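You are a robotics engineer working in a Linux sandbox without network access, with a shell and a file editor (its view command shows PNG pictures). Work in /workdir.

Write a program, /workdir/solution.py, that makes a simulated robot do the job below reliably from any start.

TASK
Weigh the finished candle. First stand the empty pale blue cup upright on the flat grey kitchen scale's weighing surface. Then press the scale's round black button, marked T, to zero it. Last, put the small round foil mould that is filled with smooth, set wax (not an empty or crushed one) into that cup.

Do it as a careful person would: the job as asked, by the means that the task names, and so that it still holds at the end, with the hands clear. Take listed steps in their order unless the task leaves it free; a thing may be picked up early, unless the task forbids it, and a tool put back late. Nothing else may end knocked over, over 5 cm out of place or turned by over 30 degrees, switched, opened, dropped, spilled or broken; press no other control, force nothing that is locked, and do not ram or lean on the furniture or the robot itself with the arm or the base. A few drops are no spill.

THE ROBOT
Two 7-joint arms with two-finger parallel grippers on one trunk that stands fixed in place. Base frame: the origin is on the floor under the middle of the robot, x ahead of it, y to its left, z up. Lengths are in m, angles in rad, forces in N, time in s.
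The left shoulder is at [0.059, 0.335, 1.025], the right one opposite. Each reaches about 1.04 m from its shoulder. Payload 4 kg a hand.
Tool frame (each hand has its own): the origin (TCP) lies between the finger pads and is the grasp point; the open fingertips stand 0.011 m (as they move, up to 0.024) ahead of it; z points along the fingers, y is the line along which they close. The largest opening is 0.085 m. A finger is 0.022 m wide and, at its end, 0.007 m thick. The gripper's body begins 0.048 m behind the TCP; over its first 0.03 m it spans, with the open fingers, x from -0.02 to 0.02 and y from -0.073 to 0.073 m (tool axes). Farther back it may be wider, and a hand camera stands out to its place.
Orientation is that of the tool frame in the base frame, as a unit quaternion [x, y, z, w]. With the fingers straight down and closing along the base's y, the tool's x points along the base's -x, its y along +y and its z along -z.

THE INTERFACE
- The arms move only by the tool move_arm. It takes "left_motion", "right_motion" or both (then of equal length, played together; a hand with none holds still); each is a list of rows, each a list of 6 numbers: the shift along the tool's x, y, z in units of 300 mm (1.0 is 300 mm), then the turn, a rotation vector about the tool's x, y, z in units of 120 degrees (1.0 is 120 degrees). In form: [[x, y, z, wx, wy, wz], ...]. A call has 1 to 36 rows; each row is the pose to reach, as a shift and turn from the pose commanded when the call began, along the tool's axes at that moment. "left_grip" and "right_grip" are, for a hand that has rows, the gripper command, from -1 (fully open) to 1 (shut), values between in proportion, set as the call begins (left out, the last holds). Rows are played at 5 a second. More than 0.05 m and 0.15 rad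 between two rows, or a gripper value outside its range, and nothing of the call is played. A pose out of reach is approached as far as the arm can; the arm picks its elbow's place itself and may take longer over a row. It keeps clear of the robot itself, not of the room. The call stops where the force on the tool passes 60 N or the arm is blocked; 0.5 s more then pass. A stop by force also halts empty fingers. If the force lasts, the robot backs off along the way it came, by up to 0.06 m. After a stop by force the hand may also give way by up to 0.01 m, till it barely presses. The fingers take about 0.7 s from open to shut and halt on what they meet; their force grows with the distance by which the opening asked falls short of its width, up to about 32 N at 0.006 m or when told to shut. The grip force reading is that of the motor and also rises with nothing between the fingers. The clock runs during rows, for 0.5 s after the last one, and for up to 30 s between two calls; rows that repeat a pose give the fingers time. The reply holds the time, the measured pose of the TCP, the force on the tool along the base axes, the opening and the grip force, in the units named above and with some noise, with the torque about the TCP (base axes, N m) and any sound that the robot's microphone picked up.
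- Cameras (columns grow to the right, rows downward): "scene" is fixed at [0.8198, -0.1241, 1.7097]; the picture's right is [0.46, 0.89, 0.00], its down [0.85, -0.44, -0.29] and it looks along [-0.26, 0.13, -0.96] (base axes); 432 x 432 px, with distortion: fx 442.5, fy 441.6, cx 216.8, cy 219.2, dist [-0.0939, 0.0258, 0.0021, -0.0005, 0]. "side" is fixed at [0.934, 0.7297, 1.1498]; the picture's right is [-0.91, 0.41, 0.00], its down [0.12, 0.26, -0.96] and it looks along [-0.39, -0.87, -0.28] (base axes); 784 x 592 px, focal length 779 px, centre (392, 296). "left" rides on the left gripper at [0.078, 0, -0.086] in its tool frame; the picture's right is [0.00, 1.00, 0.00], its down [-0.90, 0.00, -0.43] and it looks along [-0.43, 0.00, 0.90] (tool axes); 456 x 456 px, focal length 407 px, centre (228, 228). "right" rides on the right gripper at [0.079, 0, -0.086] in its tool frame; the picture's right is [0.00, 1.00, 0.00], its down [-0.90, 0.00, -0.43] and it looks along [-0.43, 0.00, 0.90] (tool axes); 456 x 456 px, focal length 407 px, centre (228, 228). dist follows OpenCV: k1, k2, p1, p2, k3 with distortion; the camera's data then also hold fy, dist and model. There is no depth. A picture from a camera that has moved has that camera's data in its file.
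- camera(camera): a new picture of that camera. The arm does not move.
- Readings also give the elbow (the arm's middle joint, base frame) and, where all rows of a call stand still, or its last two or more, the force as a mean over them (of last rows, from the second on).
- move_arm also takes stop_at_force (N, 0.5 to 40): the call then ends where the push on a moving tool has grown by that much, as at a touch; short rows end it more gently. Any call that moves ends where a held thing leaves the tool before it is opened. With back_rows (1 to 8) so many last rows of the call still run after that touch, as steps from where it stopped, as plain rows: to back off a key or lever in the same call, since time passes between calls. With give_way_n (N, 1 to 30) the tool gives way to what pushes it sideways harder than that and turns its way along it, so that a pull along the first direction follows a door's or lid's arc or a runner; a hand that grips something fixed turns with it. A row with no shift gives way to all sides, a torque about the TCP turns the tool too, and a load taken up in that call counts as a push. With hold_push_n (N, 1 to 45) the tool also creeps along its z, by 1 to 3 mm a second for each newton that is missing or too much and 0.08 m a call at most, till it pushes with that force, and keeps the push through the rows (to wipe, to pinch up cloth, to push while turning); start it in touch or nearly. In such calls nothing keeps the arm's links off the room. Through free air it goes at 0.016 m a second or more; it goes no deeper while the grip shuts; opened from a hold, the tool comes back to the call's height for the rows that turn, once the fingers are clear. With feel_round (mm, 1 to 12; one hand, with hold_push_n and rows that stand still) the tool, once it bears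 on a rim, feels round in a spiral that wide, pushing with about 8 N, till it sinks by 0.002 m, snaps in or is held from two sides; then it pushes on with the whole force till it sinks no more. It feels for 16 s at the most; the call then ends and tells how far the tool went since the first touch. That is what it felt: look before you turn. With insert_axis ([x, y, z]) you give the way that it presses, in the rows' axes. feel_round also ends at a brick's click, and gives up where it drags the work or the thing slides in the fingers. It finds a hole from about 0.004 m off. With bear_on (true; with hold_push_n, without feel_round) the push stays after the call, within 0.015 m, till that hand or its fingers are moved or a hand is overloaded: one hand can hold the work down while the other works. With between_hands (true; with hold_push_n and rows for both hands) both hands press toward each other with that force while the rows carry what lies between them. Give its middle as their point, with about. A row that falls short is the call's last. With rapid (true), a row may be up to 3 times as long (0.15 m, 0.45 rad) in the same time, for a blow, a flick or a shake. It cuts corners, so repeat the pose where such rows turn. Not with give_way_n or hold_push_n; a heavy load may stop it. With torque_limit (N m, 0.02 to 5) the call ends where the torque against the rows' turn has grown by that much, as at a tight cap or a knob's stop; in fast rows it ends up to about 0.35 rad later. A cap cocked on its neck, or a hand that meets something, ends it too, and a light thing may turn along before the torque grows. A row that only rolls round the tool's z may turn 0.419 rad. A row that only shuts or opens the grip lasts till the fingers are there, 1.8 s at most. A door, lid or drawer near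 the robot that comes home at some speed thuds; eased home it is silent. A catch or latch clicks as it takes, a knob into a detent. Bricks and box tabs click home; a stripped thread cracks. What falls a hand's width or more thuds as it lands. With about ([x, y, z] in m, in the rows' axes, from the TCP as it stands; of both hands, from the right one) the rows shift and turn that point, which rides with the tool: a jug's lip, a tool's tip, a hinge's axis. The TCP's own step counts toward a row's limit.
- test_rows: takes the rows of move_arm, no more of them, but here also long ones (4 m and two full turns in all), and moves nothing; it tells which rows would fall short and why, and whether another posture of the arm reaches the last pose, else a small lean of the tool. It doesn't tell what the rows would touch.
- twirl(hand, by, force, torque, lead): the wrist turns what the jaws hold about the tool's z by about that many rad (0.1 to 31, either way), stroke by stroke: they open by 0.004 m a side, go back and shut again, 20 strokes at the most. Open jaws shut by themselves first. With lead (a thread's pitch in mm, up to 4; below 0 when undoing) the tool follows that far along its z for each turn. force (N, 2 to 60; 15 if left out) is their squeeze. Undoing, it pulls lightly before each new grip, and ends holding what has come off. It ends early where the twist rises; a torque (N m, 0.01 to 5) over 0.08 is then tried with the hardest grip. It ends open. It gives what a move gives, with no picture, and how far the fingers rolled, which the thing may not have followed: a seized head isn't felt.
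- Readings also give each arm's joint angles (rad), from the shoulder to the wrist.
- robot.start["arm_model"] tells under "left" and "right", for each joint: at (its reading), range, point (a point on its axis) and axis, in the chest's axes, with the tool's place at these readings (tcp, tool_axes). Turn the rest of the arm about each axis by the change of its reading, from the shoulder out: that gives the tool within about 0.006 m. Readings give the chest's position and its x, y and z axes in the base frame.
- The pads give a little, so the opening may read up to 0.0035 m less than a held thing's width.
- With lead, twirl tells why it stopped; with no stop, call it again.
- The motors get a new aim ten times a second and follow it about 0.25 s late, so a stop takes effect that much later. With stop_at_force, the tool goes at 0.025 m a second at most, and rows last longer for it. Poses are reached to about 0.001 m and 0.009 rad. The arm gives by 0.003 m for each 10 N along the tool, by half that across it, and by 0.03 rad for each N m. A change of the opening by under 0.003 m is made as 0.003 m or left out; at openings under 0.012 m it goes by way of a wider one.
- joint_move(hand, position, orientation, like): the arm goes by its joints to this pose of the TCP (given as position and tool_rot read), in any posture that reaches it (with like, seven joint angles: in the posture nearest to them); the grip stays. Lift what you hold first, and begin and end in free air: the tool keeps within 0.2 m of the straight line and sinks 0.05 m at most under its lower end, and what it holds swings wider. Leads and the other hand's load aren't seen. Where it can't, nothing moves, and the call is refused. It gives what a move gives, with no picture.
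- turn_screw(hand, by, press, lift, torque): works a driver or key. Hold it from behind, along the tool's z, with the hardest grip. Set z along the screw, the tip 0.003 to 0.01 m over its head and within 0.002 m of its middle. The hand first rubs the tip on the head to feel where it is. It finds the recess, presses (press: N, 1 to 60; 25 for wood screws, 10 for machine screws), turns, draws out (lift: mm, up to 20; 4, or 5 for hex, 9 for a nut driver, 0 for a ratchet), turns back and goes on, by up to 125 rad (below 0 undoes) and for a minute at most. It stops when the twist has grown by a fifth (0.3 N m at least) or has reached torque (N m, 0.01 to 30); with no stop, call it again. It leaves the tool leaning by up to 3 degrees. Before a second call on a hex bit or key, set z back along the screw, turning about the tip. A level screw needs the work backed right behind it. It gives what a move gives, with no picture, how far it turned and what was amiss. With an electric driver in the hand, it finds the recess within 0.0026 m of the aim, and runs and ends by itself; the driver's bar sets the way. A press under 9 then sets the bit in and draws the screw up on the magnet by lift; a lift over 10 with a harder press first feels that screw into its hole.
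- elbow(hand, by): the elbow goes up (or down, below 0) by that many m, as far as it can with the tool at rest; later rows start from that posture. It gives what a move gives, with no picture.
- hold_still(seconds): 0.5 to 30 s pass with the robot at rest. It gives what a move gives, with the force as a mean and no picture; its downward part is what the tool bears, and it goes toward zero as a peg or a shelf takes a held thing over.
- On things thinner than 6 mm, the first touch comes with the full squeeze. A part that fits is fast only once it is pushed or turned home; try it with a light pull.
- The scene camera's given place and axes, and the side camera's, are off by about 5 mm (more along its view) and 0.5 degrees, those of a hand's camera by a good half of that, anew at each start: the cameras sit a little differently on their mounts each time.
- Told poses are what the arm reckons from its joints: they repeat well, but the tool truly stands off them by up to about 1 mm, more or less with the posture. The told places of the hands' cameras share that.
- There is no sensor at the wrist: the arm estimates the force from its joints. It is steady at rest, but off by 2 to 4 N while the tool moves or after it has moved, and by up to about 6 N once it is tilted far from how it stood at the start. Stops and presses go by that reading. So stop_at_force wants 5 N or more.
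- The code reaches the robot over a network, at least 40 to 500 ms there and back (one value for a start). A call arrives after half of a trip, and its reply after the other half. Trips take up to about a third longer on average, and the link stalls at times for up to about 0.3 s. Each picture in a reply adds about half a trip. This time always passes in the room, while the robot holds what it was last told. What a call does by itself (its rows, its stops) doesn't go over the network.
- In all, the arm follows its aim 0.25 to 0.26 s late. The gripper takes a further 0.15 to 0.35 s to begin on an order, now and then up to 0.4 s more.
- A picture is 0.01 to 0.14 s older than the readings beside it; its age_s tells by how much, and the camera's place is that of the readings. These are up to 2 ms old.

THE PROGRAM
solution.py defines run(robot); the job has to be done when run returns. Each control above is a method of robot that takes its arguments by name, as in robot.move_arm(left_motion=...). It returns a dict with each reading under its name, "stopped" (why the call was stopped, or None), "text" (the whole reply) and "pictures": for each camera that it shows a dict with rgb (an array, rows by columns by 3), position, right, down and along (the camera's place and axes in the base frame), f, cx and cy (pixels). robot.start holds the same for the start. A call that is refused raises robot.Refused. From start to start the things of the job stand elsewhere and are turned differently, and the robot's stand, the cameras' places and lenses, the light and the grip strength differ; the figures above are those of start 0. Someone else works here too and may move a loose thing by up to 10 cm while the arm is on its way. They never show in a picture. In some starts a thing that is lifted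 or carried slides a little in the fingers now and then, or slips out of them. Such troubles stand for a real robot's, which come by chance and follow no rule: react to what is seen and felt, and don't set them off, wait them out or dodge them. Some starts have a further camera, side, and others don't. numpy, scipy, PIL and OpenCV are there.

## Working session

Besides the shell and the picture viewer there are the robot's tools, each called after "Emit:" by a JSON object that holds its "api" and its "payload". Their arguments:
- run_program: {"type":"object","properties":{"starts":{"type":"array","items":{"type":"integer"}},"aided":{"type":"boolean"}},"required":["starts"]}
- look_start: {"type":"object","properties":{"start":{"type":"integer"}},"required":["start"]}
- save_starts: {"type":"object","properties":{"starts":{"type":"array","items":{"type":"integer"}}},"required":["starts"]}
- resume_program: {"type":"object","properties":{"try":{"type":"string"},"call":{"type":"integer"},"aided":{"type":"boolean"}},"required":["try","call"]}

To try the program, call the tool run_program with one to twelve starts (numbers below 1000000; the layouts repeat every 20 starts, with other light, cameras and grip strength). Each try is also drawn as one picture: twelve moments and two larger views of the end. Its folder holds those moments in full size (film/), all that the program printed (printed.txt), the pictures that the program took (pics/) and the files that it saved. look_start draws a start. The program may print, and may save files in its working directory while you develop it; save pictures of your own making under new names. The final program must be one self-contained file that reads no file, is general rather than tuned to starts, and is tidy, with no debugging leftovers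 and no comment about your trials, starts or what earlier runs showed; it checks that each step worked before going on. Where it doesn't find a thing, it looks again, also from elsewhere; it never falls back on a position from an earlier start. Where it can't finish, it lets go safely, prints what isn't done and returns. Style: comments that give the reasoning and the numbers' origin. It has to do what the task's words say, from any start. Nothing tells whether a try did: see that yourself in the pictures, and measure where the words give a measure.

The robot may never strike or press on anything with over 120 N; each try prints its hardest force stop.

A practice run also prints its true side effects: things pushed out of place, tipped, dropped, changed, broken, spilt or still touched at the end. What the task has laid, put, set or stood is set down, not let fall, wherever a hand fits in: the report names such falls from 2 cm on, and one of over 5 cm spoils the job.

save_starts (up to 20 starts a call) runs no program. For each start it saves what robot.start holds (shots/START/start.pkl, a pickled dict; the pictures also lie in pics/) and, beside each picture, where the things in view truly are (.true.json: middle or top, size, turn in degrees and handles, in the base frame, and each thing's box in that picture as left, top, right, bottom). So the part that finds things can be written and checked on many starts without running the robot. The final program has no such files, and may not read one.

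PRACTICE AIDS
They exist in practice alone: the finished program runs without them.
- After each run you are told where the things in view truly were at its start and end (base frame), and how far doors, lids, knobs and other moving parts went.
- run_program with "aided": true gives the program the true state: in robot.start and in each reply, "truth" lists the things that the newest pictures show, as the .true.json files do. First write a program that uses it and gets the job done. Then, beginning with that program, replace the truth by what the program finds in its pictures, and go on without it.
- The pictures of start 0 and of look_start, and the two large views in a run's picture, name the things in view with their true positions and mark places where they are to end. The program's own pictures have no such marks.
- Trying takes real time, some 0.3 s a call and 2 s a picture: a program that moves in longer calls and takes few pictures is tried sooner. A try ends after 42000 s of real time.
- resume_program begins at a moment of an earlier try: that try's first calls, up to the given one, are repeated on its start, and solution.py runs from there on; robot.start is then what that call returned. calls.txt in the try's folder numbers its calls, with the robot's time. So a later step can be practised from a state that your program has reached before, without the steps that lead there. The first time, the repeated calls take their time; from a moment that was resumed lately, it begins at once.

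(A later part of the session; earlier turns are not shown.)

View /workdir/dev/m_scene_0.png

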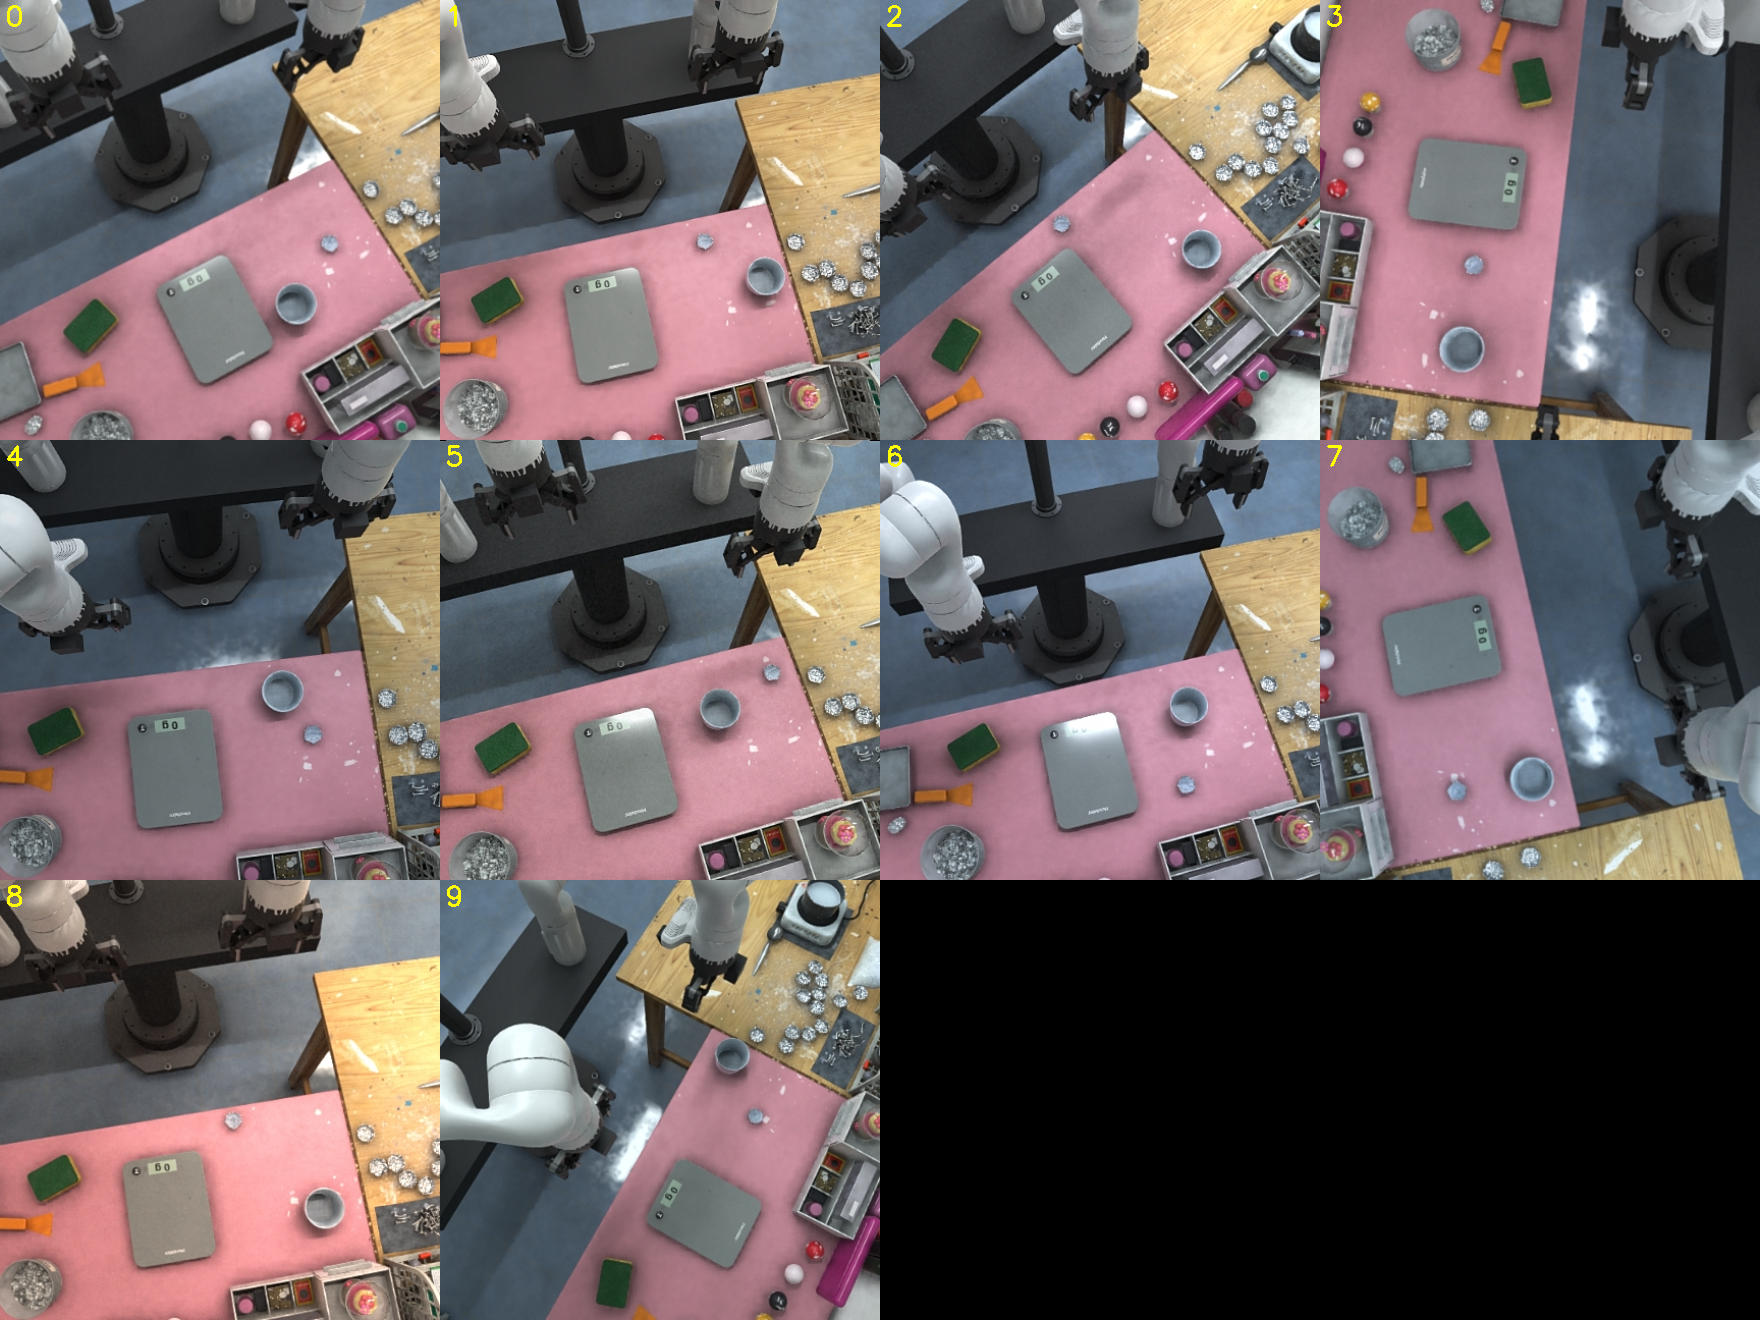

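View /workdir/dev/m_scene_1.png

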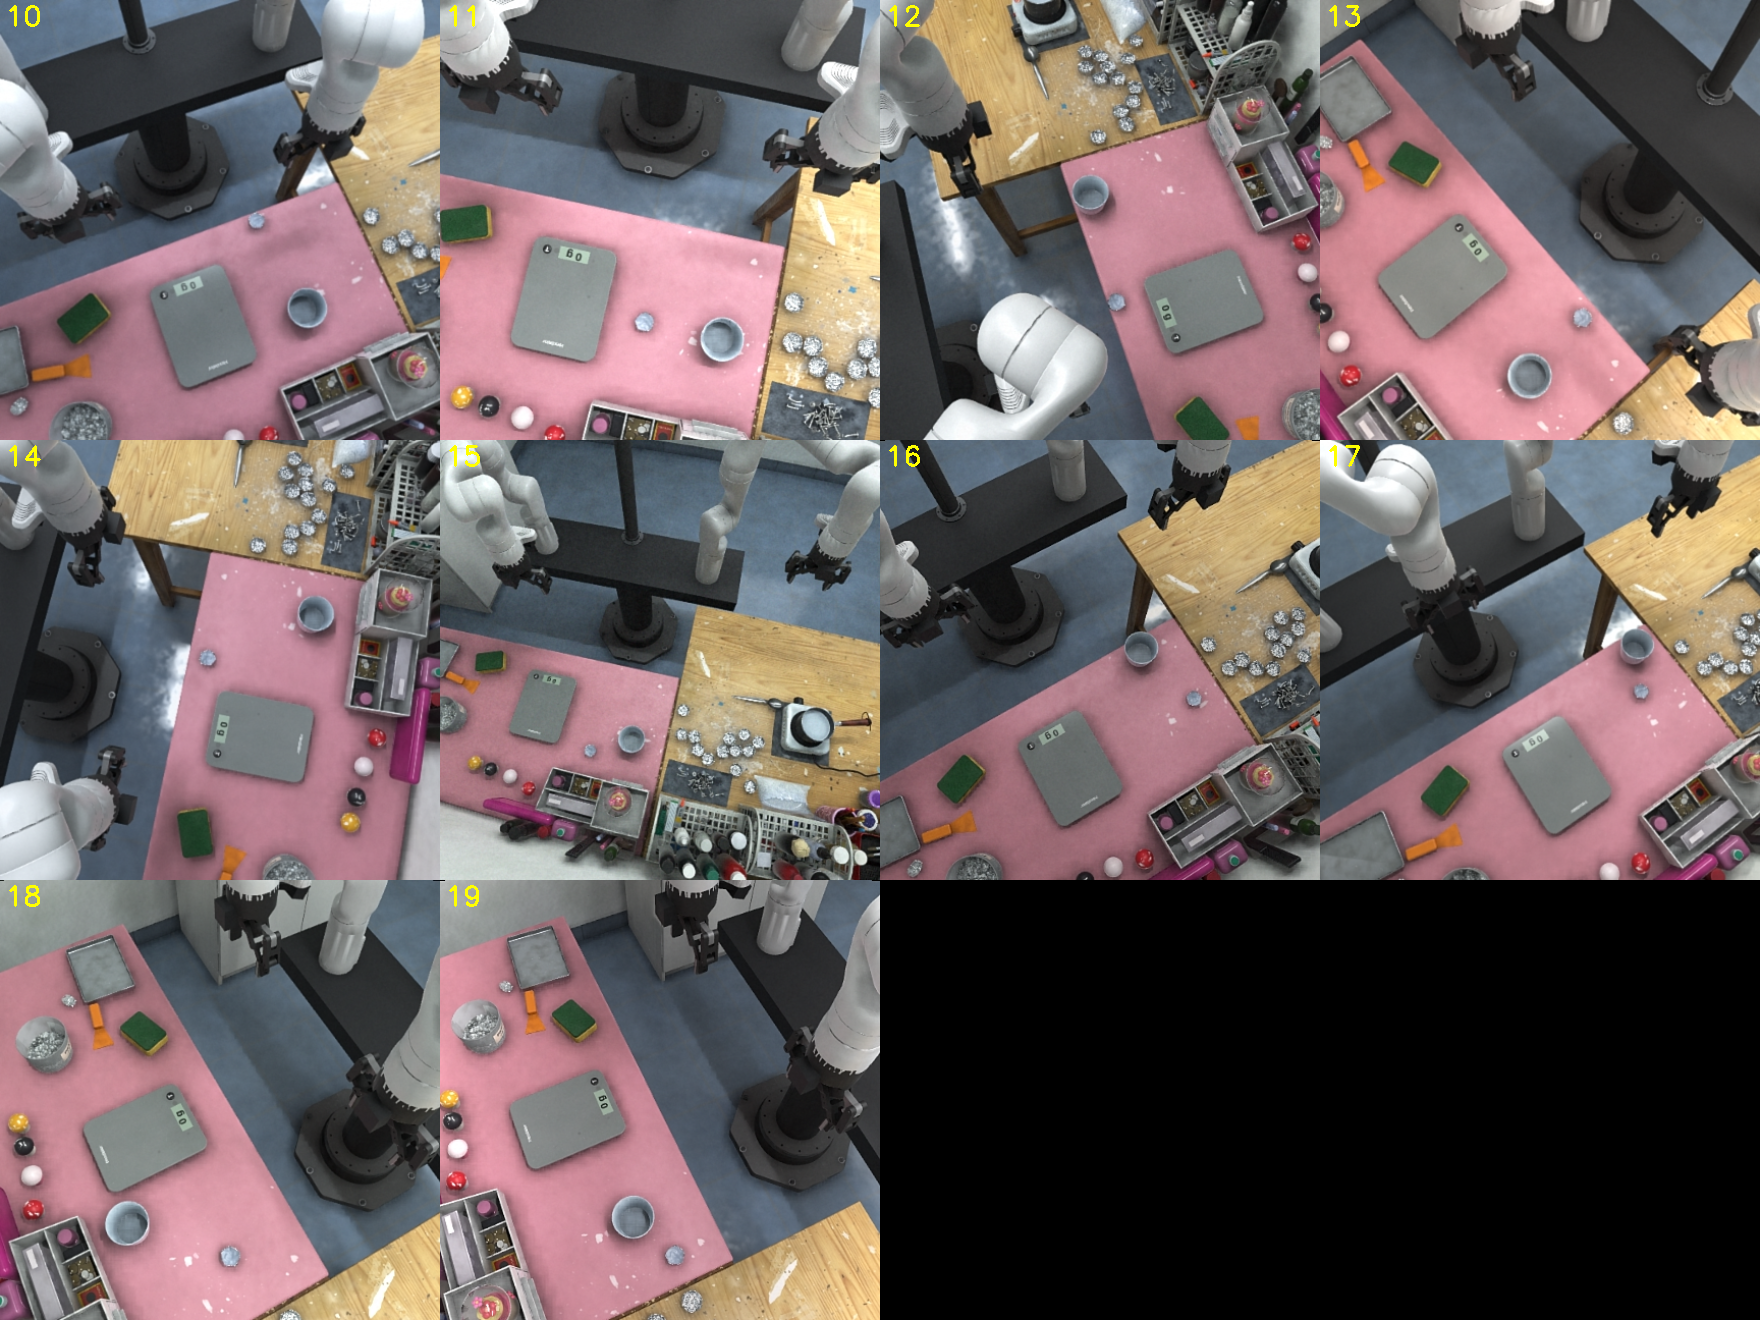

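View /workdir/dev/m_left_0.png

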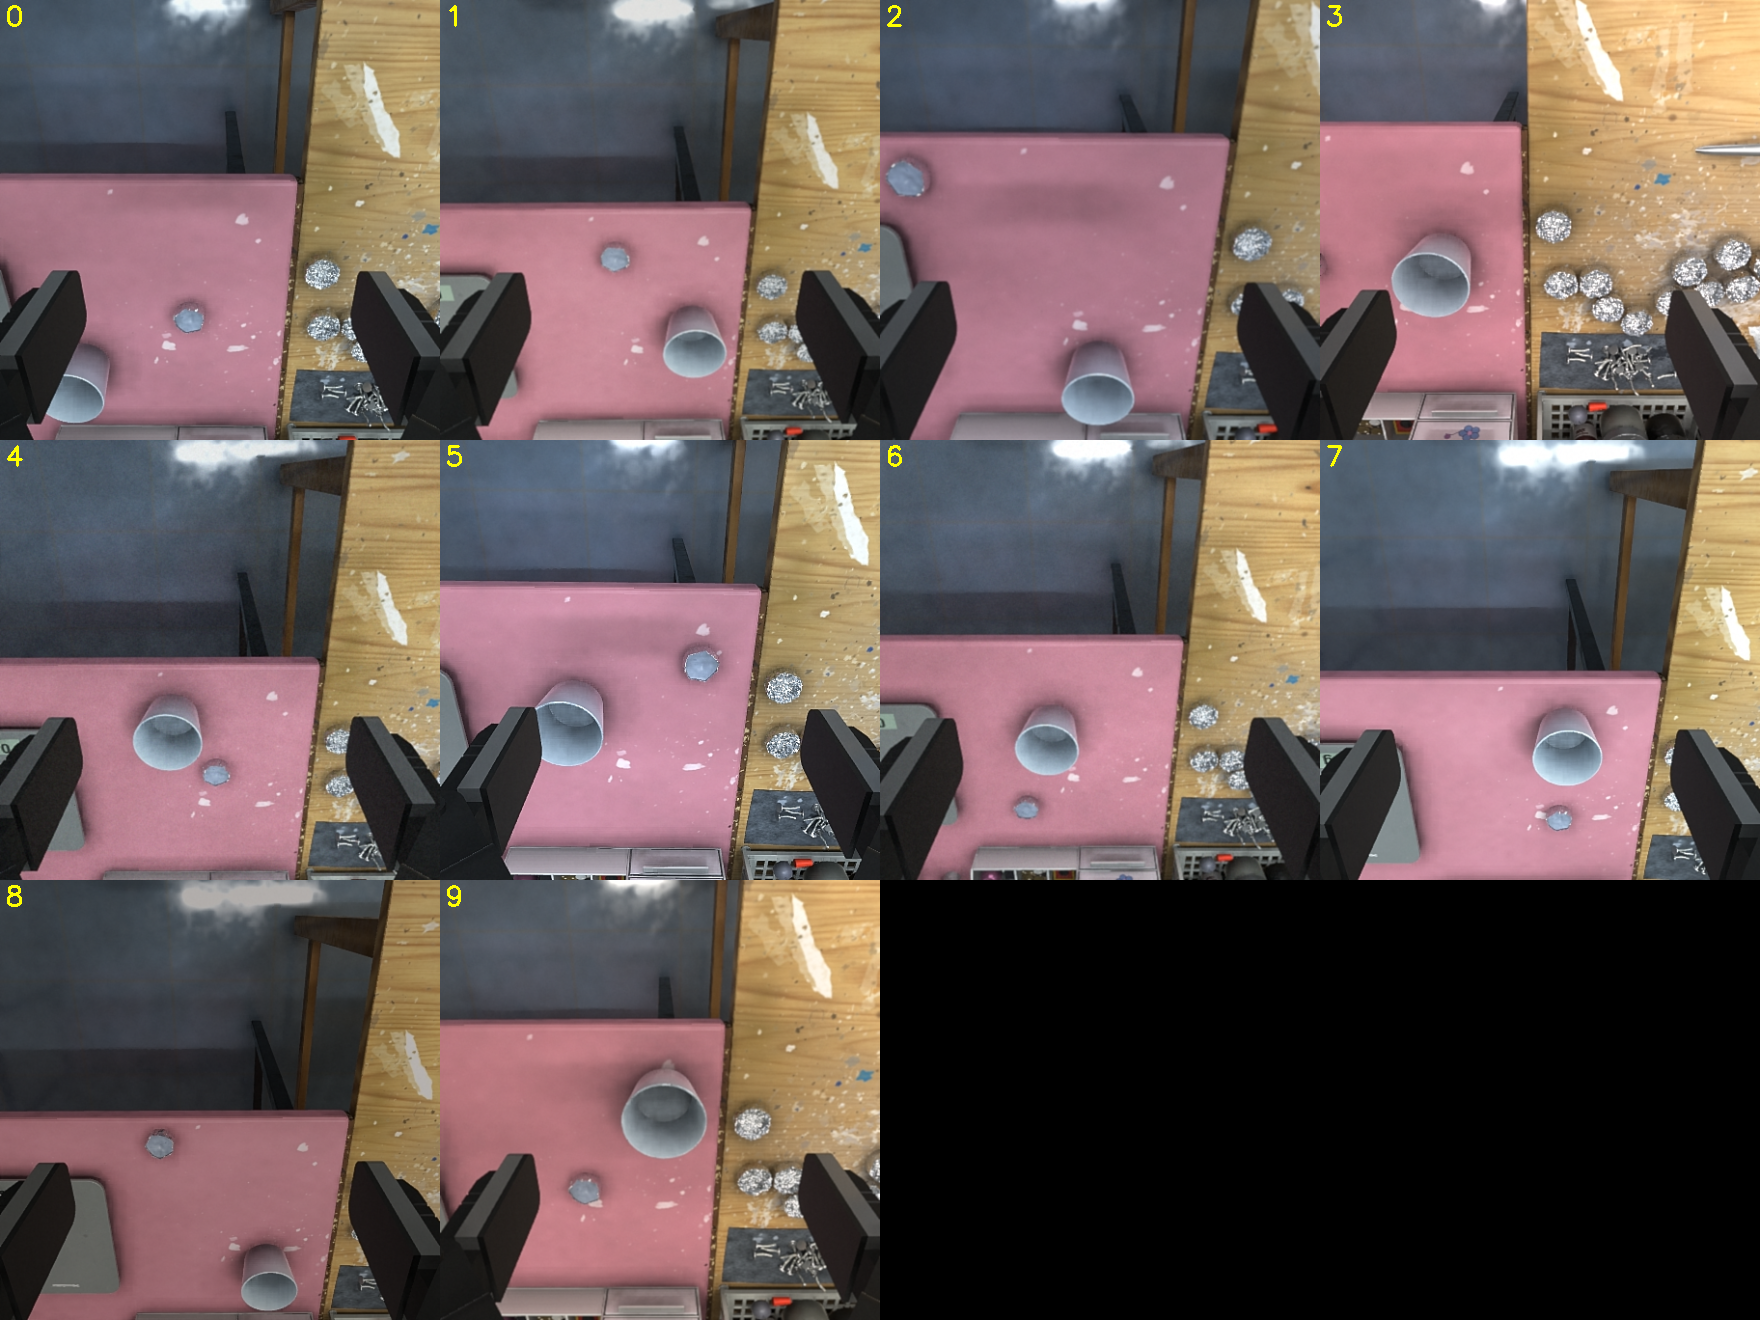

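View /workdir/dev/m_side_0.png

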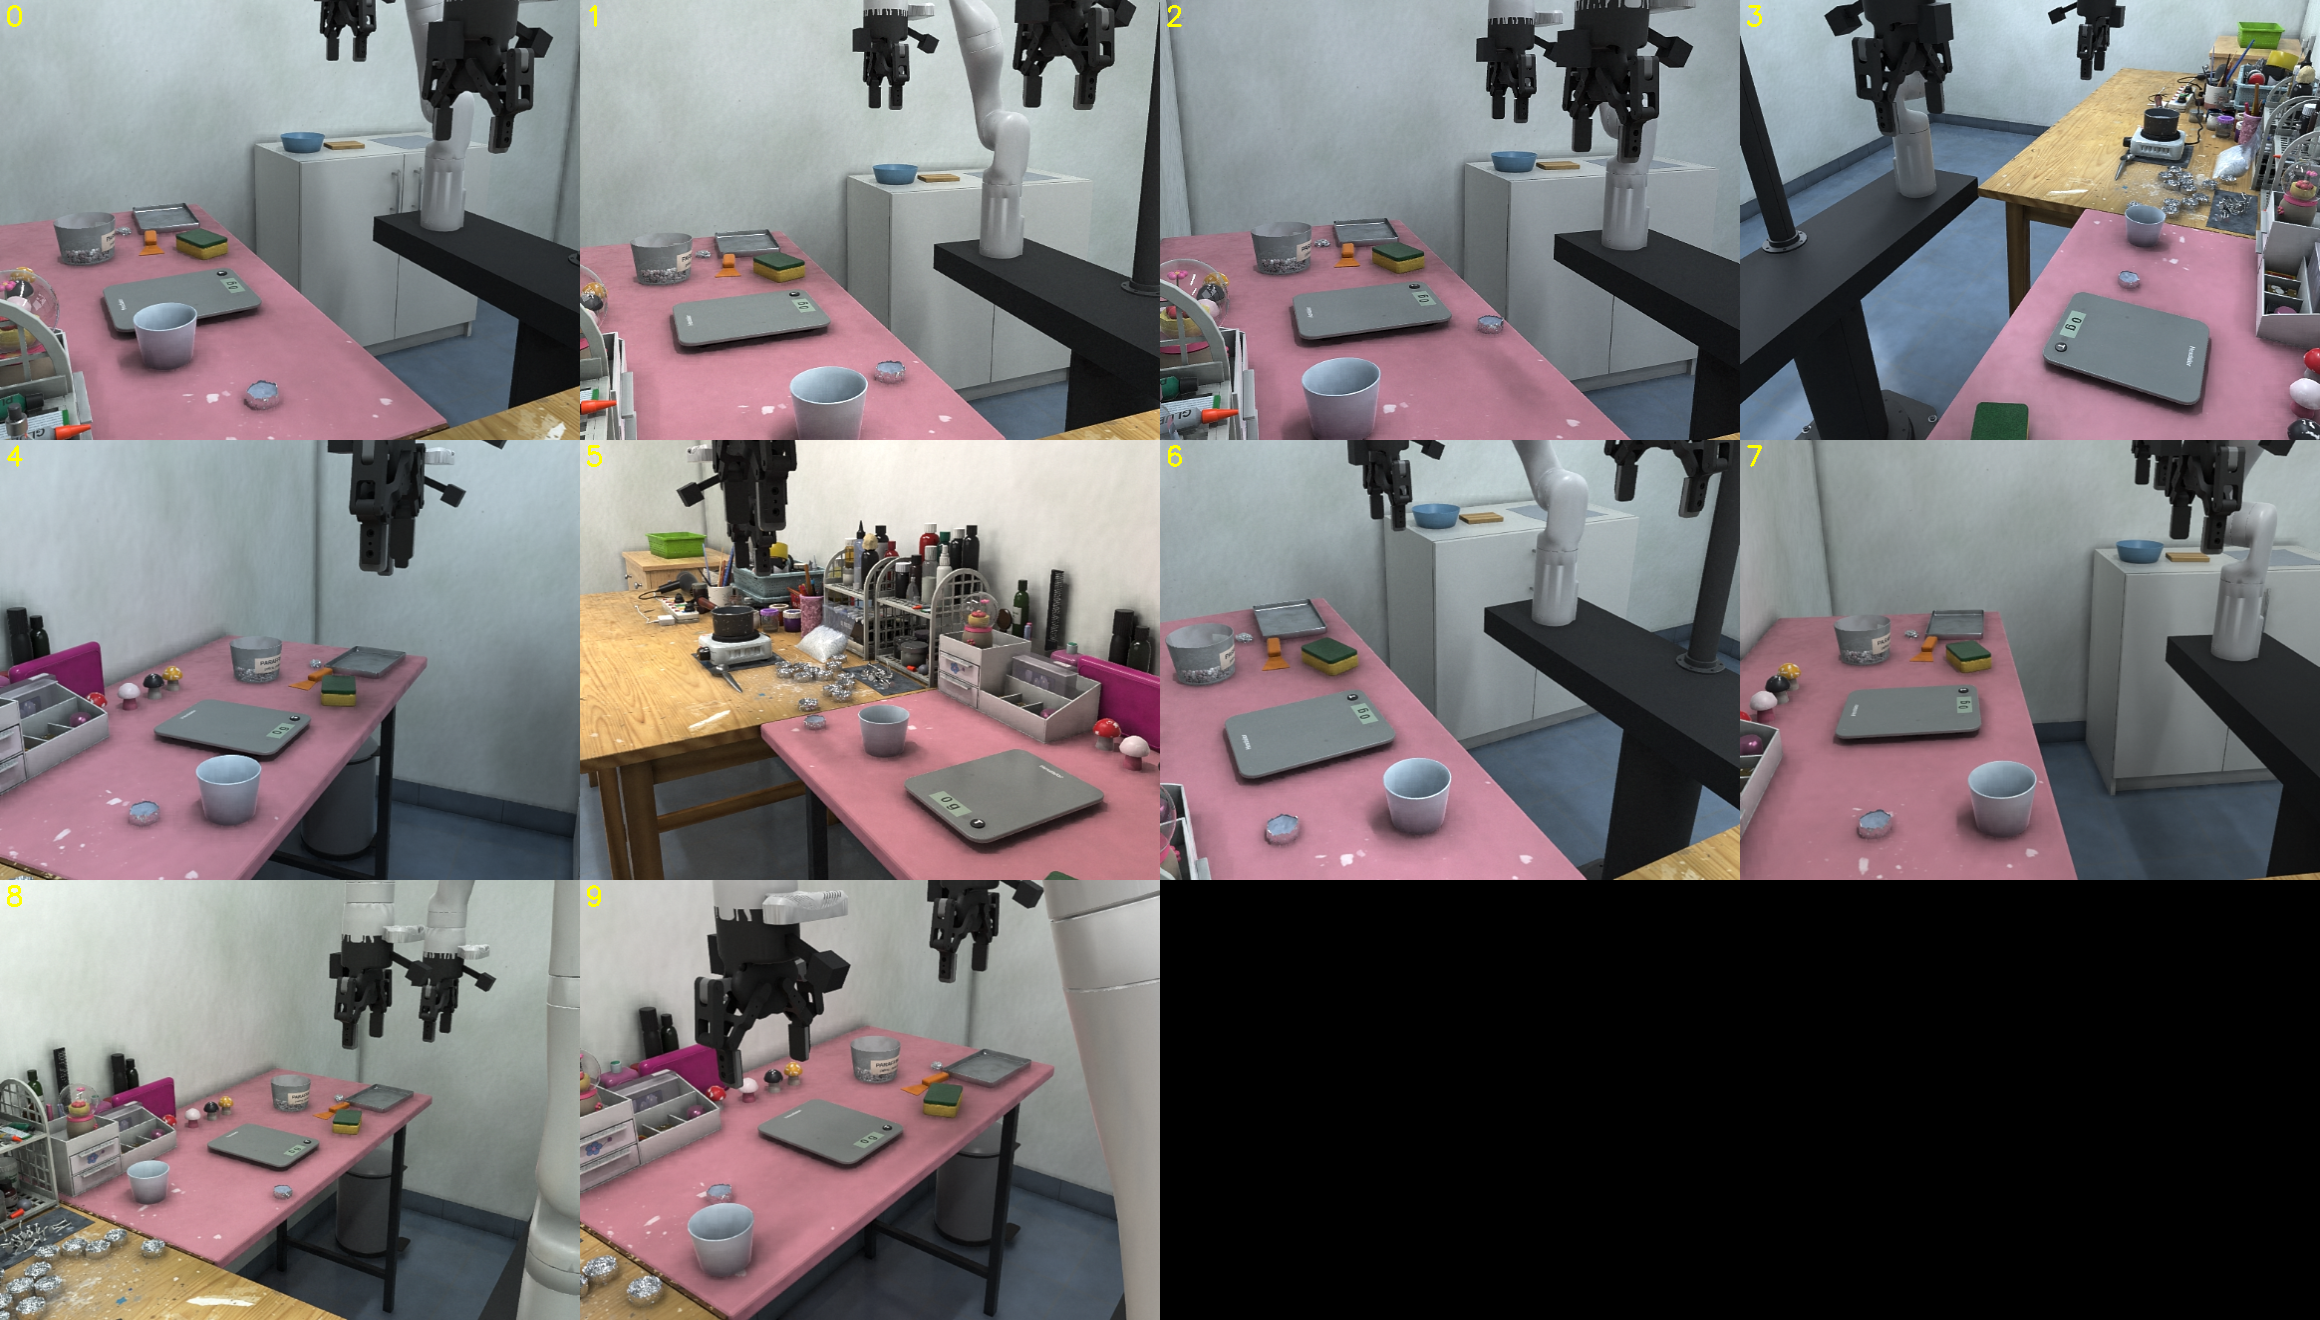

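```bash
cd /workdir; python3 -c "
import cv2,numpy as np
a=cv2.imread('shots/0/pics/000_side.png')
b=cv2.imread('shots/9/pics/000_side.png')
c=cv2.imread('shots/4/pics/000_side.png')
d=cv2.imread('shots/8/pics/000_side.png')
def cr(im,x,y,w,h,s): 
    im=(255*(im[y:y+h,x:x+w]/255.)**0.6).astype('uint8')
    return cv2.resize(im,None,fx=s,fy=s,interpolation=cv2.INTER_CUBIC)
r1=np.hstack([cr(a,520,0,260,290,2),cr(b,120,0,260,290,2),cr(d,430,0,260,290,2)])
r2=np.hstack([cr(a,160,390,130,130,4),cr(a,320,500,65,65,8),cr(c,130,460,130,130,4)])
cv2.imwrite('dev/z.png',np.vstack([r1,r2]))
"
```

```text
(no output)
```

View /workdir/dev/z.png

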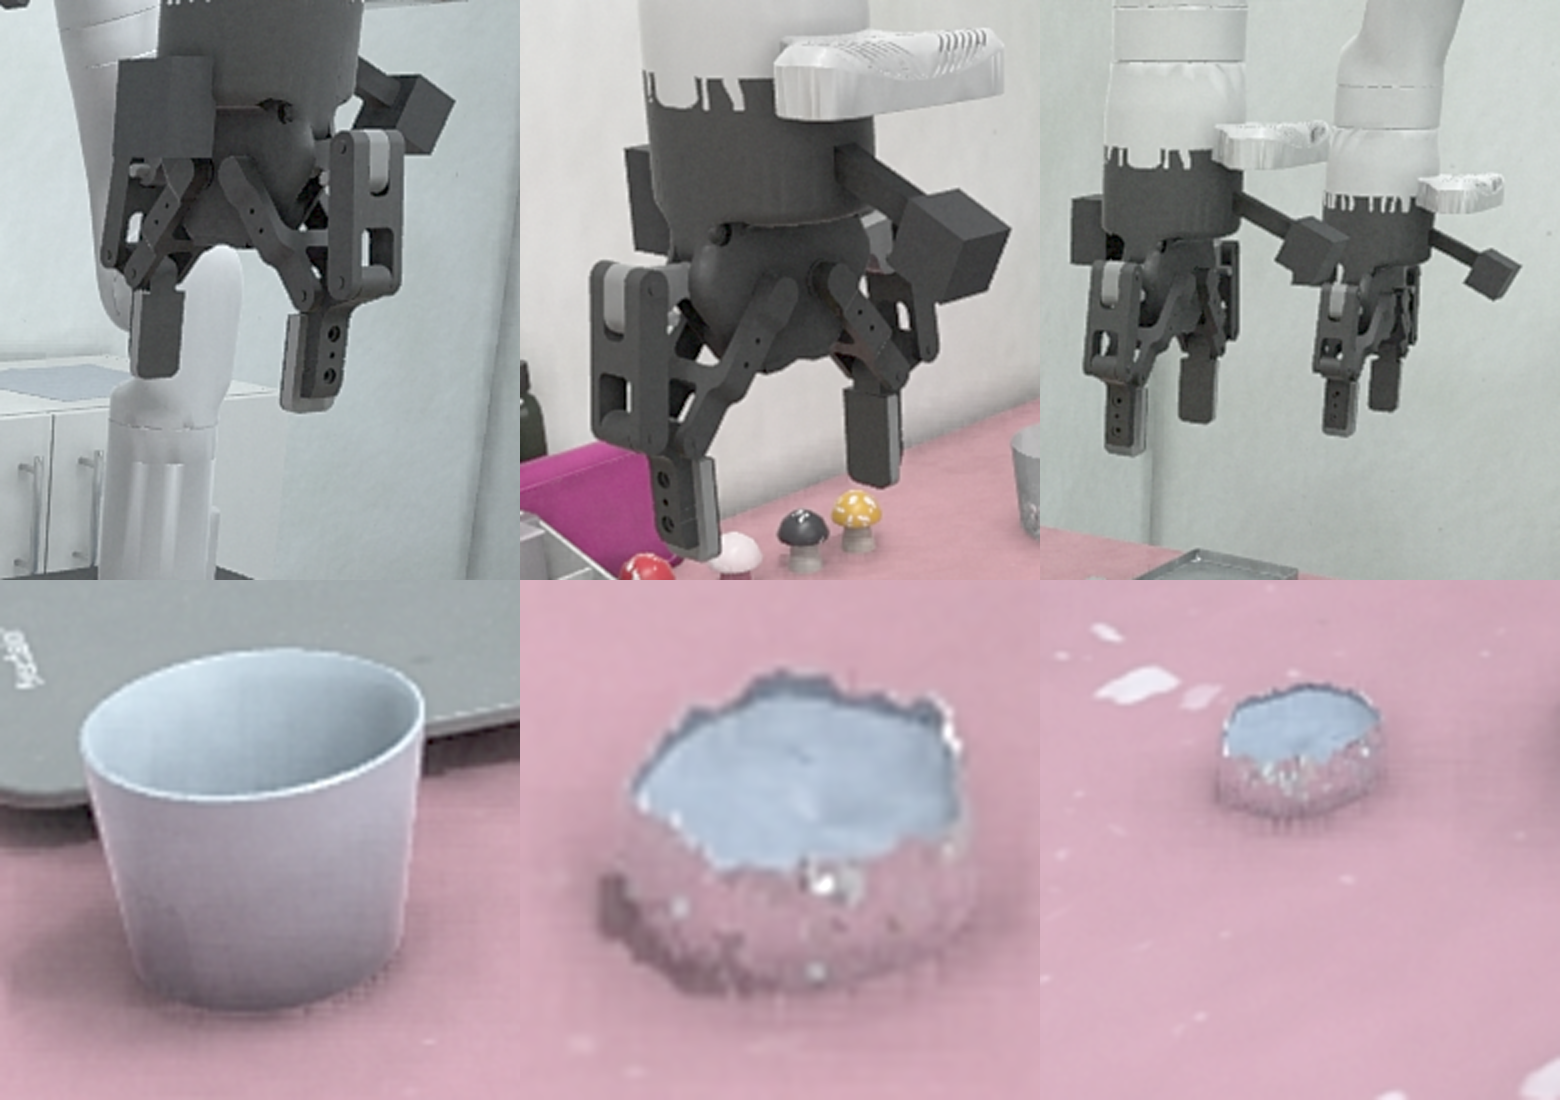

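```bash
cd /workdir; cat > dev/lib.py <<'E'
import numpy as np, pickle, math
from scipy.spatial.transform import Rotation as Rot
UP=np.array([0,0,1.])
def toolR(heading, lean, flip=True):
    """fingers down, leaning by lean toward heading; camera on far side if flip"""
    d=np.array([math.cos(heading),math.sin(heading),0])
    z=-UP*math.cos(lean)+d*math.sin(lean)
    x=d*math.cos(lean)+UP*math.sin(lean)
    if not flip: x=-x
    return np.column_stack([x,np.cross(z,x),z])
class Bot:
    def __init__(s,robot):
        s.r=robot; s.last=robot.start; s.log=[]; s.keep(robot.start,'start')
    def keep(s,r,tag):
        s.last=r; s.log.append((tag,r)); return r
    def pose(s,h):
        return np.array(s.last[h+'_position']),Rot.from_quat(s.last[h+'_tool_rot']).as_matrix()
    def rows(s,h,p,R,step=0.035,turn=0.12,rv=None):
        p0,R0=s.pose(h)
        d=R0.T@(np.array(p)-p0); w=Rot.from_matrix(R0.T@R).as_rotvec() if rv is None else rv
        n=max(1,int(math.ceil(max(np.linalg.norm(d)/step,np.linalg.norm(w)/turn))))
        return [list(map(float,np.r_[d*k/n/0.3,w*k/n/(2*np.pi/3)])) for k in range(1,n+1)]
    def go(s,h,p,R=None,grip=None,step=0.035,tag='',**kw):
        if R is None: R=s.pose(h)[1]
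        while True:
            rows=s.rows(h,p,R,step)
            a={h+'_motion':rows[:36]}
            if grip is not None: a[h+'_grip']=grip
            r=s.keep(s.r.move_arm(**a,**kw),tag)
            if len(rows)<=36 or r['stopped']: break
        print(tag,h,'->',np.round(p,4),'got',r[h+'_position'],'F',r[h+'_ft_force'],'open',r[h+'_opening'],r[h+'_finger_force'],'stop',r['stopped'],'t',r['clock'],list(r.get('pictures',{})))
        return r
    def roll(s,h,ang):
        n=int(math.ceil(abs(ang)/0.3))
        return s.keep(s.r.move_arm(**{h+'_motion':[[0,0,0,0,0,ang*k/n/(2*np.pi/3)] for k in range(1,n+1)]}),'roll')
    def grip(s,h,w,tag='grip'):
        r=s.keep(s.r.move_arm(**{h+'_motion':[[0]*6]*3,h+'_grip':float(np.clip(1-2*w/0.085,-1,1))}),tag)
        print(tag,w,'open',r[h+'_opening'],r[h+'_finger_force'],r[h+'_ft_force'],r['stopped'])
        return r
    def cam(s,c,tag=''):
        r=s.r.camera(camera=c); s.log.append((tag,r)); return r
    def save(s):
        pickle.dump(s.log,open('log.pkl','wb'))
def truth(r,name):
    t=r['truth']
    if isinstance(t,dict): t=t['things']
    for x in t:
        if x['name']==name: return x
E
cat > dev/build.sh <<'E'
#!/bin/bash
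cat dev/lib.py "$1" > solution.py
E
chmod +x dev/build.sh
cat > dev/e1.py <<'E'
def run(robot):
    b=Bot(robot)
    print(robot.start['truth'])
    print([m for m in dir(robot) if not m.startswith('_')])
    r=b.roll('left',-np.pi); print(r['text']); print(list(r), list(r['pictures']))
    r=b.roll('right',-np.pi); print(r['text'])
    r=b.cam('left'); print(r['text']); print(list(r))
    cup=np.array(truth(robot.start,'weighing cup')['centre']); m=np.array(truth(robot.start,'wax-filled foil mould')['centre'])
    def hd(h,p): 
        return math.atan2(p[1]-(0.335 if h=='left' else -0.335),p[0]-0.06)
    R=toolR(hd('left',m),0.15)
    for z in (0.25,0.12,0.06):
        b.go('left',m+[0,0,0]-R[:,2]*z,R,tag='mould')
        b.cam('left')
    b.go('left',m+[0,0,0]-R[:,2]*0.2,R,tag='mould')
    R=toolR(hd('left',cup),0.35)
    for z in (0.2,0.1):
        b.go('left',cup-R[:,2]*z,R,tag='cup')
        b.cam('left')
    b.go('left',[0.5,0.3,1.05],toolR(0,0),tag='back')
    pan=np.array([0.768,-0.1,0.782]); bt=np.array([0.664,-0.155,0.785])
    R=toolR(hd('right',pan),0.2)
    for z in (0.25,0.12):
        b.go('right',pan-R[:,2]*z,R,tag='pan'); b.cam('right')
    R=toolR(hd('right',bt),0.0)
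    b.go('right',bt-R[:,2]*0.08,R,tag='button'); b.cam('right')
    b.grip('right',0); b.cam('right')
    # profile of the left hand seen by the right camera
    b.go('right',[0.5,-0.15,1.05],toolR(0,0),tag='back')
    b.grip('left',0.039)
    b.go('left',[0.55,0.12,1.0],toolR(np.pi/2,0,flip=False),tag='profile')
    print(robot.test_rows(left_motion=b.rows('left',[0.85,-0.1,0.85],toolR(0,0)))['text'])
    b.cam('side'); b.cam('scene')
    b.save()
E
dev/build.sh dev/e1.py
```

```text
(no output)
```

Emit:
{"api": "run_program", "payload": {"starts": [0], "aided": true}}

```text
start 0: the program ran to its end; ended at 31 s after 29 calls; force stops 0; side effects: none; picture: runs/002_start0/film.png
truly, at the start (base frame, m): weighing cup middle [0.806, 0.054, 0.794], turned -39.0 degrees; kitchen scale pan top [0.768, -0.1, 0.782], turned -90.0 degrees; kitchen scale tare button middle [0.664, -0.155, 0.783], slid to -0.0 (shut 0.0, open 0.002); wax-filled foil mould middle [0.728, 0.193, 0.771], turned -158.0 degrees; foil mould middle [0.664, 0.345, 0.767], turned 58.0 degrees; foil mould middle [0.741, 0.355, 0.767], turned -81.0 degrees; foil mould middle [0.739, 0.397, 0.767], turned -119.0 degrees; foil mould middle [0.777, 0.414, 0.767], turned 138.0 degrees
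truly, at the end (base frame, m): weighing cup middle [0.806, 0.054, 0.794], turned -39.0 degrees; kitchen scale pan top [0.768, -0.1, 0.782], turned -90.0 degrees; kitchen scale tare button middle [0.664, -0.155, 0.783], slid to -0.0 (shut 0.0, open 0.002); wax-filled foil mould middle [0.807, 0.229, 0.771], turned -160.0 degrees; foil mould middle [0.664, 0.345, 0.767], turned 58.0 degrees; kitchen scale middle [0.75, -0.1, 0.773], turned -90.0 degrees; foil mould middle [0.741, 0.355, 0.767], turned -81.0 degrees; foil mould middle [0.739, 0.397, 0.767], turned -119.0 degrees; foil mould middle [0.777, 0.414, 0.767], turned 138.0 degrees; flower snow globe middle [0.968, 0.228, 0.914], turned -90.0 degrees
truly, parts that move: kitchen scale tare button slides from 0 (shut) to 2 (open) mm: -0 at the start, -0 to -0 on the way, -0 at the end; upper organiser drawer slides from 0 (shut) to 85 (open) mm: 0 at the start, 0 to 0 on the way, 0 at the end; lower organiser drawer slides from 0 (shut) to 85 (open) mm: 0 at the start, 0 to 0 on the way, 0 at the end
02, 0.443, 1.063, 1.454, -0.391, 1.468, 0.157]
left_elbow: [0.182, 0.1901, 1.4021]
right_position: [0.4328, -0.1516, 1.1401]
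right_tool_rot: [-0.579, 0.816, 0.0, 0.001]
right_ft_force: [-0.9, 1.9, 0.0]
right_wrist_torque: [-0.39, -0.11, 0.01]
right_opening: 0.0851
right_finger_force: 0.1
right_joint angles: [-0.243, 0.874, -1.943, 1.258, 0.937, 2.049, 3.063]
right_elbow: [0.366, -0.42, 1.2988]
right hand out of reach, approached as far as the arm can: row 5 (row 5: joint 6, 7 at its end (1 is at the shoulder); short by 0.001 m and 0.192 rad)
right joints allow a turn about the tool's z of: [6.283, 0.0]
chest position: [0.0001, -0.0, 1.0249]
chest axes: [[1.0, 0.0, 0.0], [0.0, 1.0, 0.0], [0.0, 0.0, 1.0]]
taken
['stopped', 'text', 'taken', 'truth', 'pictures']
mould left -> [0.6915 0.2008 1.0182] got [0.6914, 0.201, 1.0178] F [-1.4, 0.0, -0.5] open 0.0851 0.2 stop None t 7.5 []
mould left -> [0.7105 0.1967 0.8897] got [0.7116, 0.1964, 0.8901] F [0.0, -1.5, 2.0] open 0.0851 0.1 stop None t 9.2 []
mould left -> [0.7192 0.1949 0.8303] got [0.7195, 0.1946, 0.8303] F [-0.6, -1.4, 0.3] open 0.0851 0.1 stop None t 10.4 []
mould left -> [0.6988 0.1992 0.9688] got [0.6973, 0.1988, 0.969] F [0.0, 1.5, -0.7] open 0.0851 0.0 stop None t 12.2 []
cup left -> [0.7418 0.0782 0.9819] got [0.7422, 0.0793, 0.9808] F [-1.6, -0.2, 0.0] open 0.0851 0.2 stop None t 13.7 []
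cup left -> [0.7739 0.0661 0.8879] got [0.7741, 0.0646, 0.8881] F [-1.0, -0.1, 0.5] open 0.0851 0.1 stop None t 15.3 []
back left -> [0.5  0.3  1.05] got [0.4989, 0.2999, 1.0498] F [0.8, -1.8, 1.1] open 0.0851 0.0 stop None t 18.9 []
pan right -> [ 0.7209 -0.1156  1.027 ] got [0.4333, -0.1507, 1.1391] F [0.0, -1.0, -1.0] open 0.0851 0.0 stop None t 19.7 []
pan right -> [ 0.7454 -0.1075  0.8996] got [0.4333, -0.1509, 1.1379] F [0.4, 0.4, -1.8] open 0.0851 0.0 stop None t 20.8 []
button right -> [ 0.664 -0.155  0.865] got [0.4338, -0.1504, 1.1351] F [-1.3, -1.3, -1.0] open 0.0851 0.1 stop None t 21.8 []
grip 0 open 0.0 23.2 [-1.2, -1.3, -1.1] None
back right -> [ 0.5  -0.15  1.05] got [0.434, -0.1502, 1.1343] F [1.0, -1.2, -0.7] open 0.0 23.0 stop None t 25.6 []
grip 0.039 open 0.0392 0.1 [0.8, -1.9, 1.0] None
profile left -> [0.55 0.12 1.  ] got [0.551, 0.1207, 1.0004] F [-0.6, 1.4, 0.8] open 0.0392 0.1 stop None t 30.8 []
left hand would fall short: row 7, 8, 9, 10, 11, 12, 13, 14 (row 7: joint 4 at its end (1 is at the shoulder); short by 0.011 m and 0.035 rad; no clear posture reaches the last pose from here)
```

```bash
cd /workdir; ls runs/002_start0 runs/002_start0/*/; head -c 5000 runs/002_start0/printed.txt; cat runs/002_start0/calls.txt | cut -c1-200; ls
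```

```text
runs/002_start0:
calls.txt
film
film.png
log.pkl
pics
printed.txt
solution.py

runs/002_start0/film/:
00_0s.png
01_5s.png
02_5s.png
03_11s.png
04_16s.png
05_16s.png
06_21s.png
07_21s.png
08_27s.png
09_31s.png
10_31s.png
11_31s.png

runs/002_start0/pics/:
000_left.json
000_left.png
000_right.json
000_right.png
000_scene.json
000_scene.png
000_side.json
000_side.png
004_left.json
004_left.png
006_left.json
006_left.png
008_left.json
008_left.png
010_left.json
010_left.png
014_left.json
014_left.png
016_left.json
016_left.png
020_right.json
020_right.png
023_right.json
023_right.png
025_right.json
025_right.png
027_right.json
027_right.png
033_side.json
033_side.png
034_scene.json
034_scene.png
[{'name': 'weighing cup', 'centre': [0.806, 0.054, 0.794], 'size': [0.08, 0.08, 0.06], 'yaw': -39.0, 'tilt': 0, 'foot_top_z': [0.764, 0.824]}, {'name': 'kitchen scale pan', 'top': [0.768, -0.1, 0.782], 'size': [0.146, 0.14], 'yaw': -90.0}, {'name': 'kitchen scale tare button', 'centre': [0.664, -0.155, 0.783], 'handles': [[0.664, -0.155, 0.785]], 'moves': 'slides', 'axis': [0.0, 0.0, -1.0], 'now': -0.0, 'shut_open': [0.0, 0.002]}, {'name': 'wax-filled foil mould', 'centre': [0.728, 0.193, 0.771], 'size': [0.039, 0.039, 0.014], 'yaw': -158.0, 'tilt': 0, 'foot_top_z': [0.764, 0.778]}, {'name': 'foil mould', 'centre': [0.664, 0.345, 0.767], 'size': [0.039, 0.039, 0.014], 'yaw': 58.0, 'tilt': 0, 'foot_top_z': [0.76, 0.774]}, {'name': 'foil mould', 'centre': [0.741, 0.355, 0.767], 'size': [0.039, 0.039, 0.014], 'yaw': -81.0, 'tilt': 0, 'foot_top_z': [0.76, 0.774]}, {'name': 'foil mould', 'centre': [0.739, 0.397, 0.767], 'size': [0.039, 0.039, 0.014], 'yaw': -119.0, 'tilt': 0, 'foot_top_z': [0.76, 0.774]}, {'name': 'foil mould', 'centre': [0.777, 0.414, 0.767], 'size': [0.039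, 0.039, 0.014], 'yaw': 138.0, 'tilt': 0, 'foot_top_z': [0.76, 0.774]}]
['Refused', 'start']
clock: 3.3
left_position: [0.4918, 0.2317, 1.0581]
left_tool_rot: [1.0, 0.003, 0.001, 0.002]
left_ft_force: [-0.4, 0.3, 1.3]
left_wrist_torque: [0.07, -0.18, -0.12]
left_opening: 0.0851
left_finger_force: 0.0
left_joint angles: [0.904, 0.445, 1.066, 1.456, -0.393, 1.468, 0.154]
left_elbow: [0.182, 0.1891, 1.402]
right_position: [0.434, -0.1517, 1.1411]
right_tool_rot: [0.0, 1.0, 0.0, 0.0]
right_ft_force: [0.0, 0.6, -1.4]
right_wrist_torque: [-0.04, -0.02, -0.02]
right_opening: 0.0851
right_finger_force: 0.0
right_joint angles: [-0.009, 0.304, -0.66, 1.258, 0.183, 1.641, 2.525]
right_elbow: [0.1821, -0.3381, 1.4281]
left joints allow a turn about the tool's z of: [3.142, -3.665]
chest position: [0.0001, -0.0, 1.0249]
chest axes: [[1.0, 0.0, 0.0], [0.0, 1.0, 0.0], [0.0, 0.0, 1.0]]
['stopped', 'text', 'clock', 'left_position', 'left_tool_rot', 'left_ft_force', 'left_wrist_torque', 'left_opening', 'left_finger_force', 'left_joint angles', 'left_elbow', 'right_position', 'right_tool_rot', 'right_ft_force', 'right_wrist_torque', 'right_opening', 'right_finger_force', 'right_joint angles', 'right_elbow', "left joints allow a turn about the tool's z of", 'chest position', 'chest axes', 'truth', 'pictures'] []
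clock: 5.4
left_position: [0.4918, 0.2313, 1.0583]
left_tool_rot: [1.0, 0.001, 0.001, 0.003]
left_ft_force: [-1.3, 0.3, 1.1]
left_wrist_torque: [-0.02, -0.21, -0.07]
left_opening: 0.0851
left_finger_force: 0.0
left_joint angles: [0.902, 0.443, 1.063, 1.454, -0.391, 1.468, 0.157]
left_elbow: [0.182, 0.1901, 1.4021]
right_position: [0.4328, -0.1516, 1.1401]
right_tool_rot: [-0.579, 0.816, 0.0, 0.001]
right_ft_force: [-0.9, 1.9, 0.0]
right_wrist_torque: [-0.39, -0.11, 0.01]
right_opening: 0.0851
right_finger_force: 0.1
right_joint angles: [-0.243, 0.874, -1.943, 1.258, 0.937, 2.049, 3.063]
right_elbow: [0.366, -0.42, 1.2988]
right hand out of reach, approached as far as the arm can: row 5 (row 5: joint 6, 7 at its end (1 is at the shoulder); short by 0.001 m and 0.192 rad)
right joints allow a turn about the tool's z of: [6.283, 0.0]
chest position: [0.0001, -0.0, 1.0249]
chest axes: [[1.0, 0.0, 0.0], [0.0, 1.0, 0.0], [0.0, 0.0, 1.0]]
taken
['stopped', 'text', 'taken', 'truth', 'pictures']
mould left -> [0.6915 0.2008 1.0182] got [0.6914, 0.201, 1.0178] F [-1.4, 0.0, -0.5] open 0.0851 0.2 stop None t 7.5 []
mould left -> [0.7105 0.1967 0.8897] got [0.7116, 0.1964, 0.8901] F [0.0, -1.5, 2.0] open 0.0851 0.1 stop None t 9.2 []
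mould left -> [0.7192 0.1949 0.8303] got [0.7195, 0.1946, 0.8303] F [-0.6, -1.4, 0.3] open 0.0851 0.1 stop None t 10.4 []
mould left -> [0.6988 0.1992 0.9688] got [0.6973, 0.1988, 0.969] F [0.0, 1.5, -0.7] open 0.0851 0.0 stop None t 12.2 []
cup left -> [0.7418 0.0782 0.9819] got [0.7422, 0.0793, 0.9808] F [-1.6, -0.2, 0.0] open 0.0851 0.2 stop None t 13.7 []
cup left -> [0.7739 0.0661 0.8879] got [0.7741, 0.0646, 0.8881] F [-1.0, -0.1, 0.5] open 0.0851 0.1 stop None t 15.3 []
back left -> [0.5  0.3  1.05] got [0.4989, 0.2999, 1.0498] F [0.8, -1.8, 1.1] open 0.0851 0.0 stop None t 18.9 []
pan right -> [ 0.7209 -0.1156  1.027 ] got [0.4333, -0.1507, 1.1391] F [0.0, -1.0, -1.0] open 0.0851 0.0 stop None t 19.7 []
pan right -> [ 0.7454 -0.1075  0.8996] got [0.4333, -0.1509, 1.1379] F [0.4, 0.4, -1.8] open 0.0851 0.0 stop None t 20.8 []
button right -> [ 0.664 -0.155  0.865] got [0.4338, -0.1504, 1.1351] F [-1.3, -1.3, -1.0] open 0.0851 0.1 stop None t 21.8 []
grip 0 open 0.0 23.2 [-1.2, -1.3, -1.1] None
back right -> [ 0.5  -0.15  1.05] got [0.434, -0.1502, 1.1343] F [1.0, -1.2, -0.7] open 0.0 23.0 stop None t 25.6 []
grip 0.039 open 0.0392 0.1 [0.8, -1.9, 1.0] None
profile left -> [0.55 0.12 1.  ] got [0.551, 0.1207, 1.0004] F [-0.6, 1.4, 0.8] open 0.0392 0.1 stop None t 30.8 []
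left hand would fall short: row 7, 8, 9, 10, 11, 12, 13, 14 1 3.3 s move_arm
2 5.4 s move_arm
3 5.5 s camera
4 7.5 s move_arm
5 7.6 s camera
6 9.2 s move_arm
7 9.3 s camera
8 10.4 s move_arm
9 10.5 s camera
10 12.2 s move_arm
11 13.7 s move_arm
12 13.8 s camera
13 15.3 s move_arm
14 15.6 s camera
15 18.9 s move_arm
16 19.7 s move_arm
17 19.9 s camera
18 20.8 s move_arm
19 20.9 s camera
20 21.8 s move_arm
21 22.0 s camera
22 24.3 s move_arm
23 24.6 s camera
24 25.6 s move_arm
25 27.4 s move_arm
26 30.8 s move_arm
27 31.0 s test_rows
28 31.1 s camera
29 31.3 s camera
dev
pics
runs
shots
solution.py
start0
```

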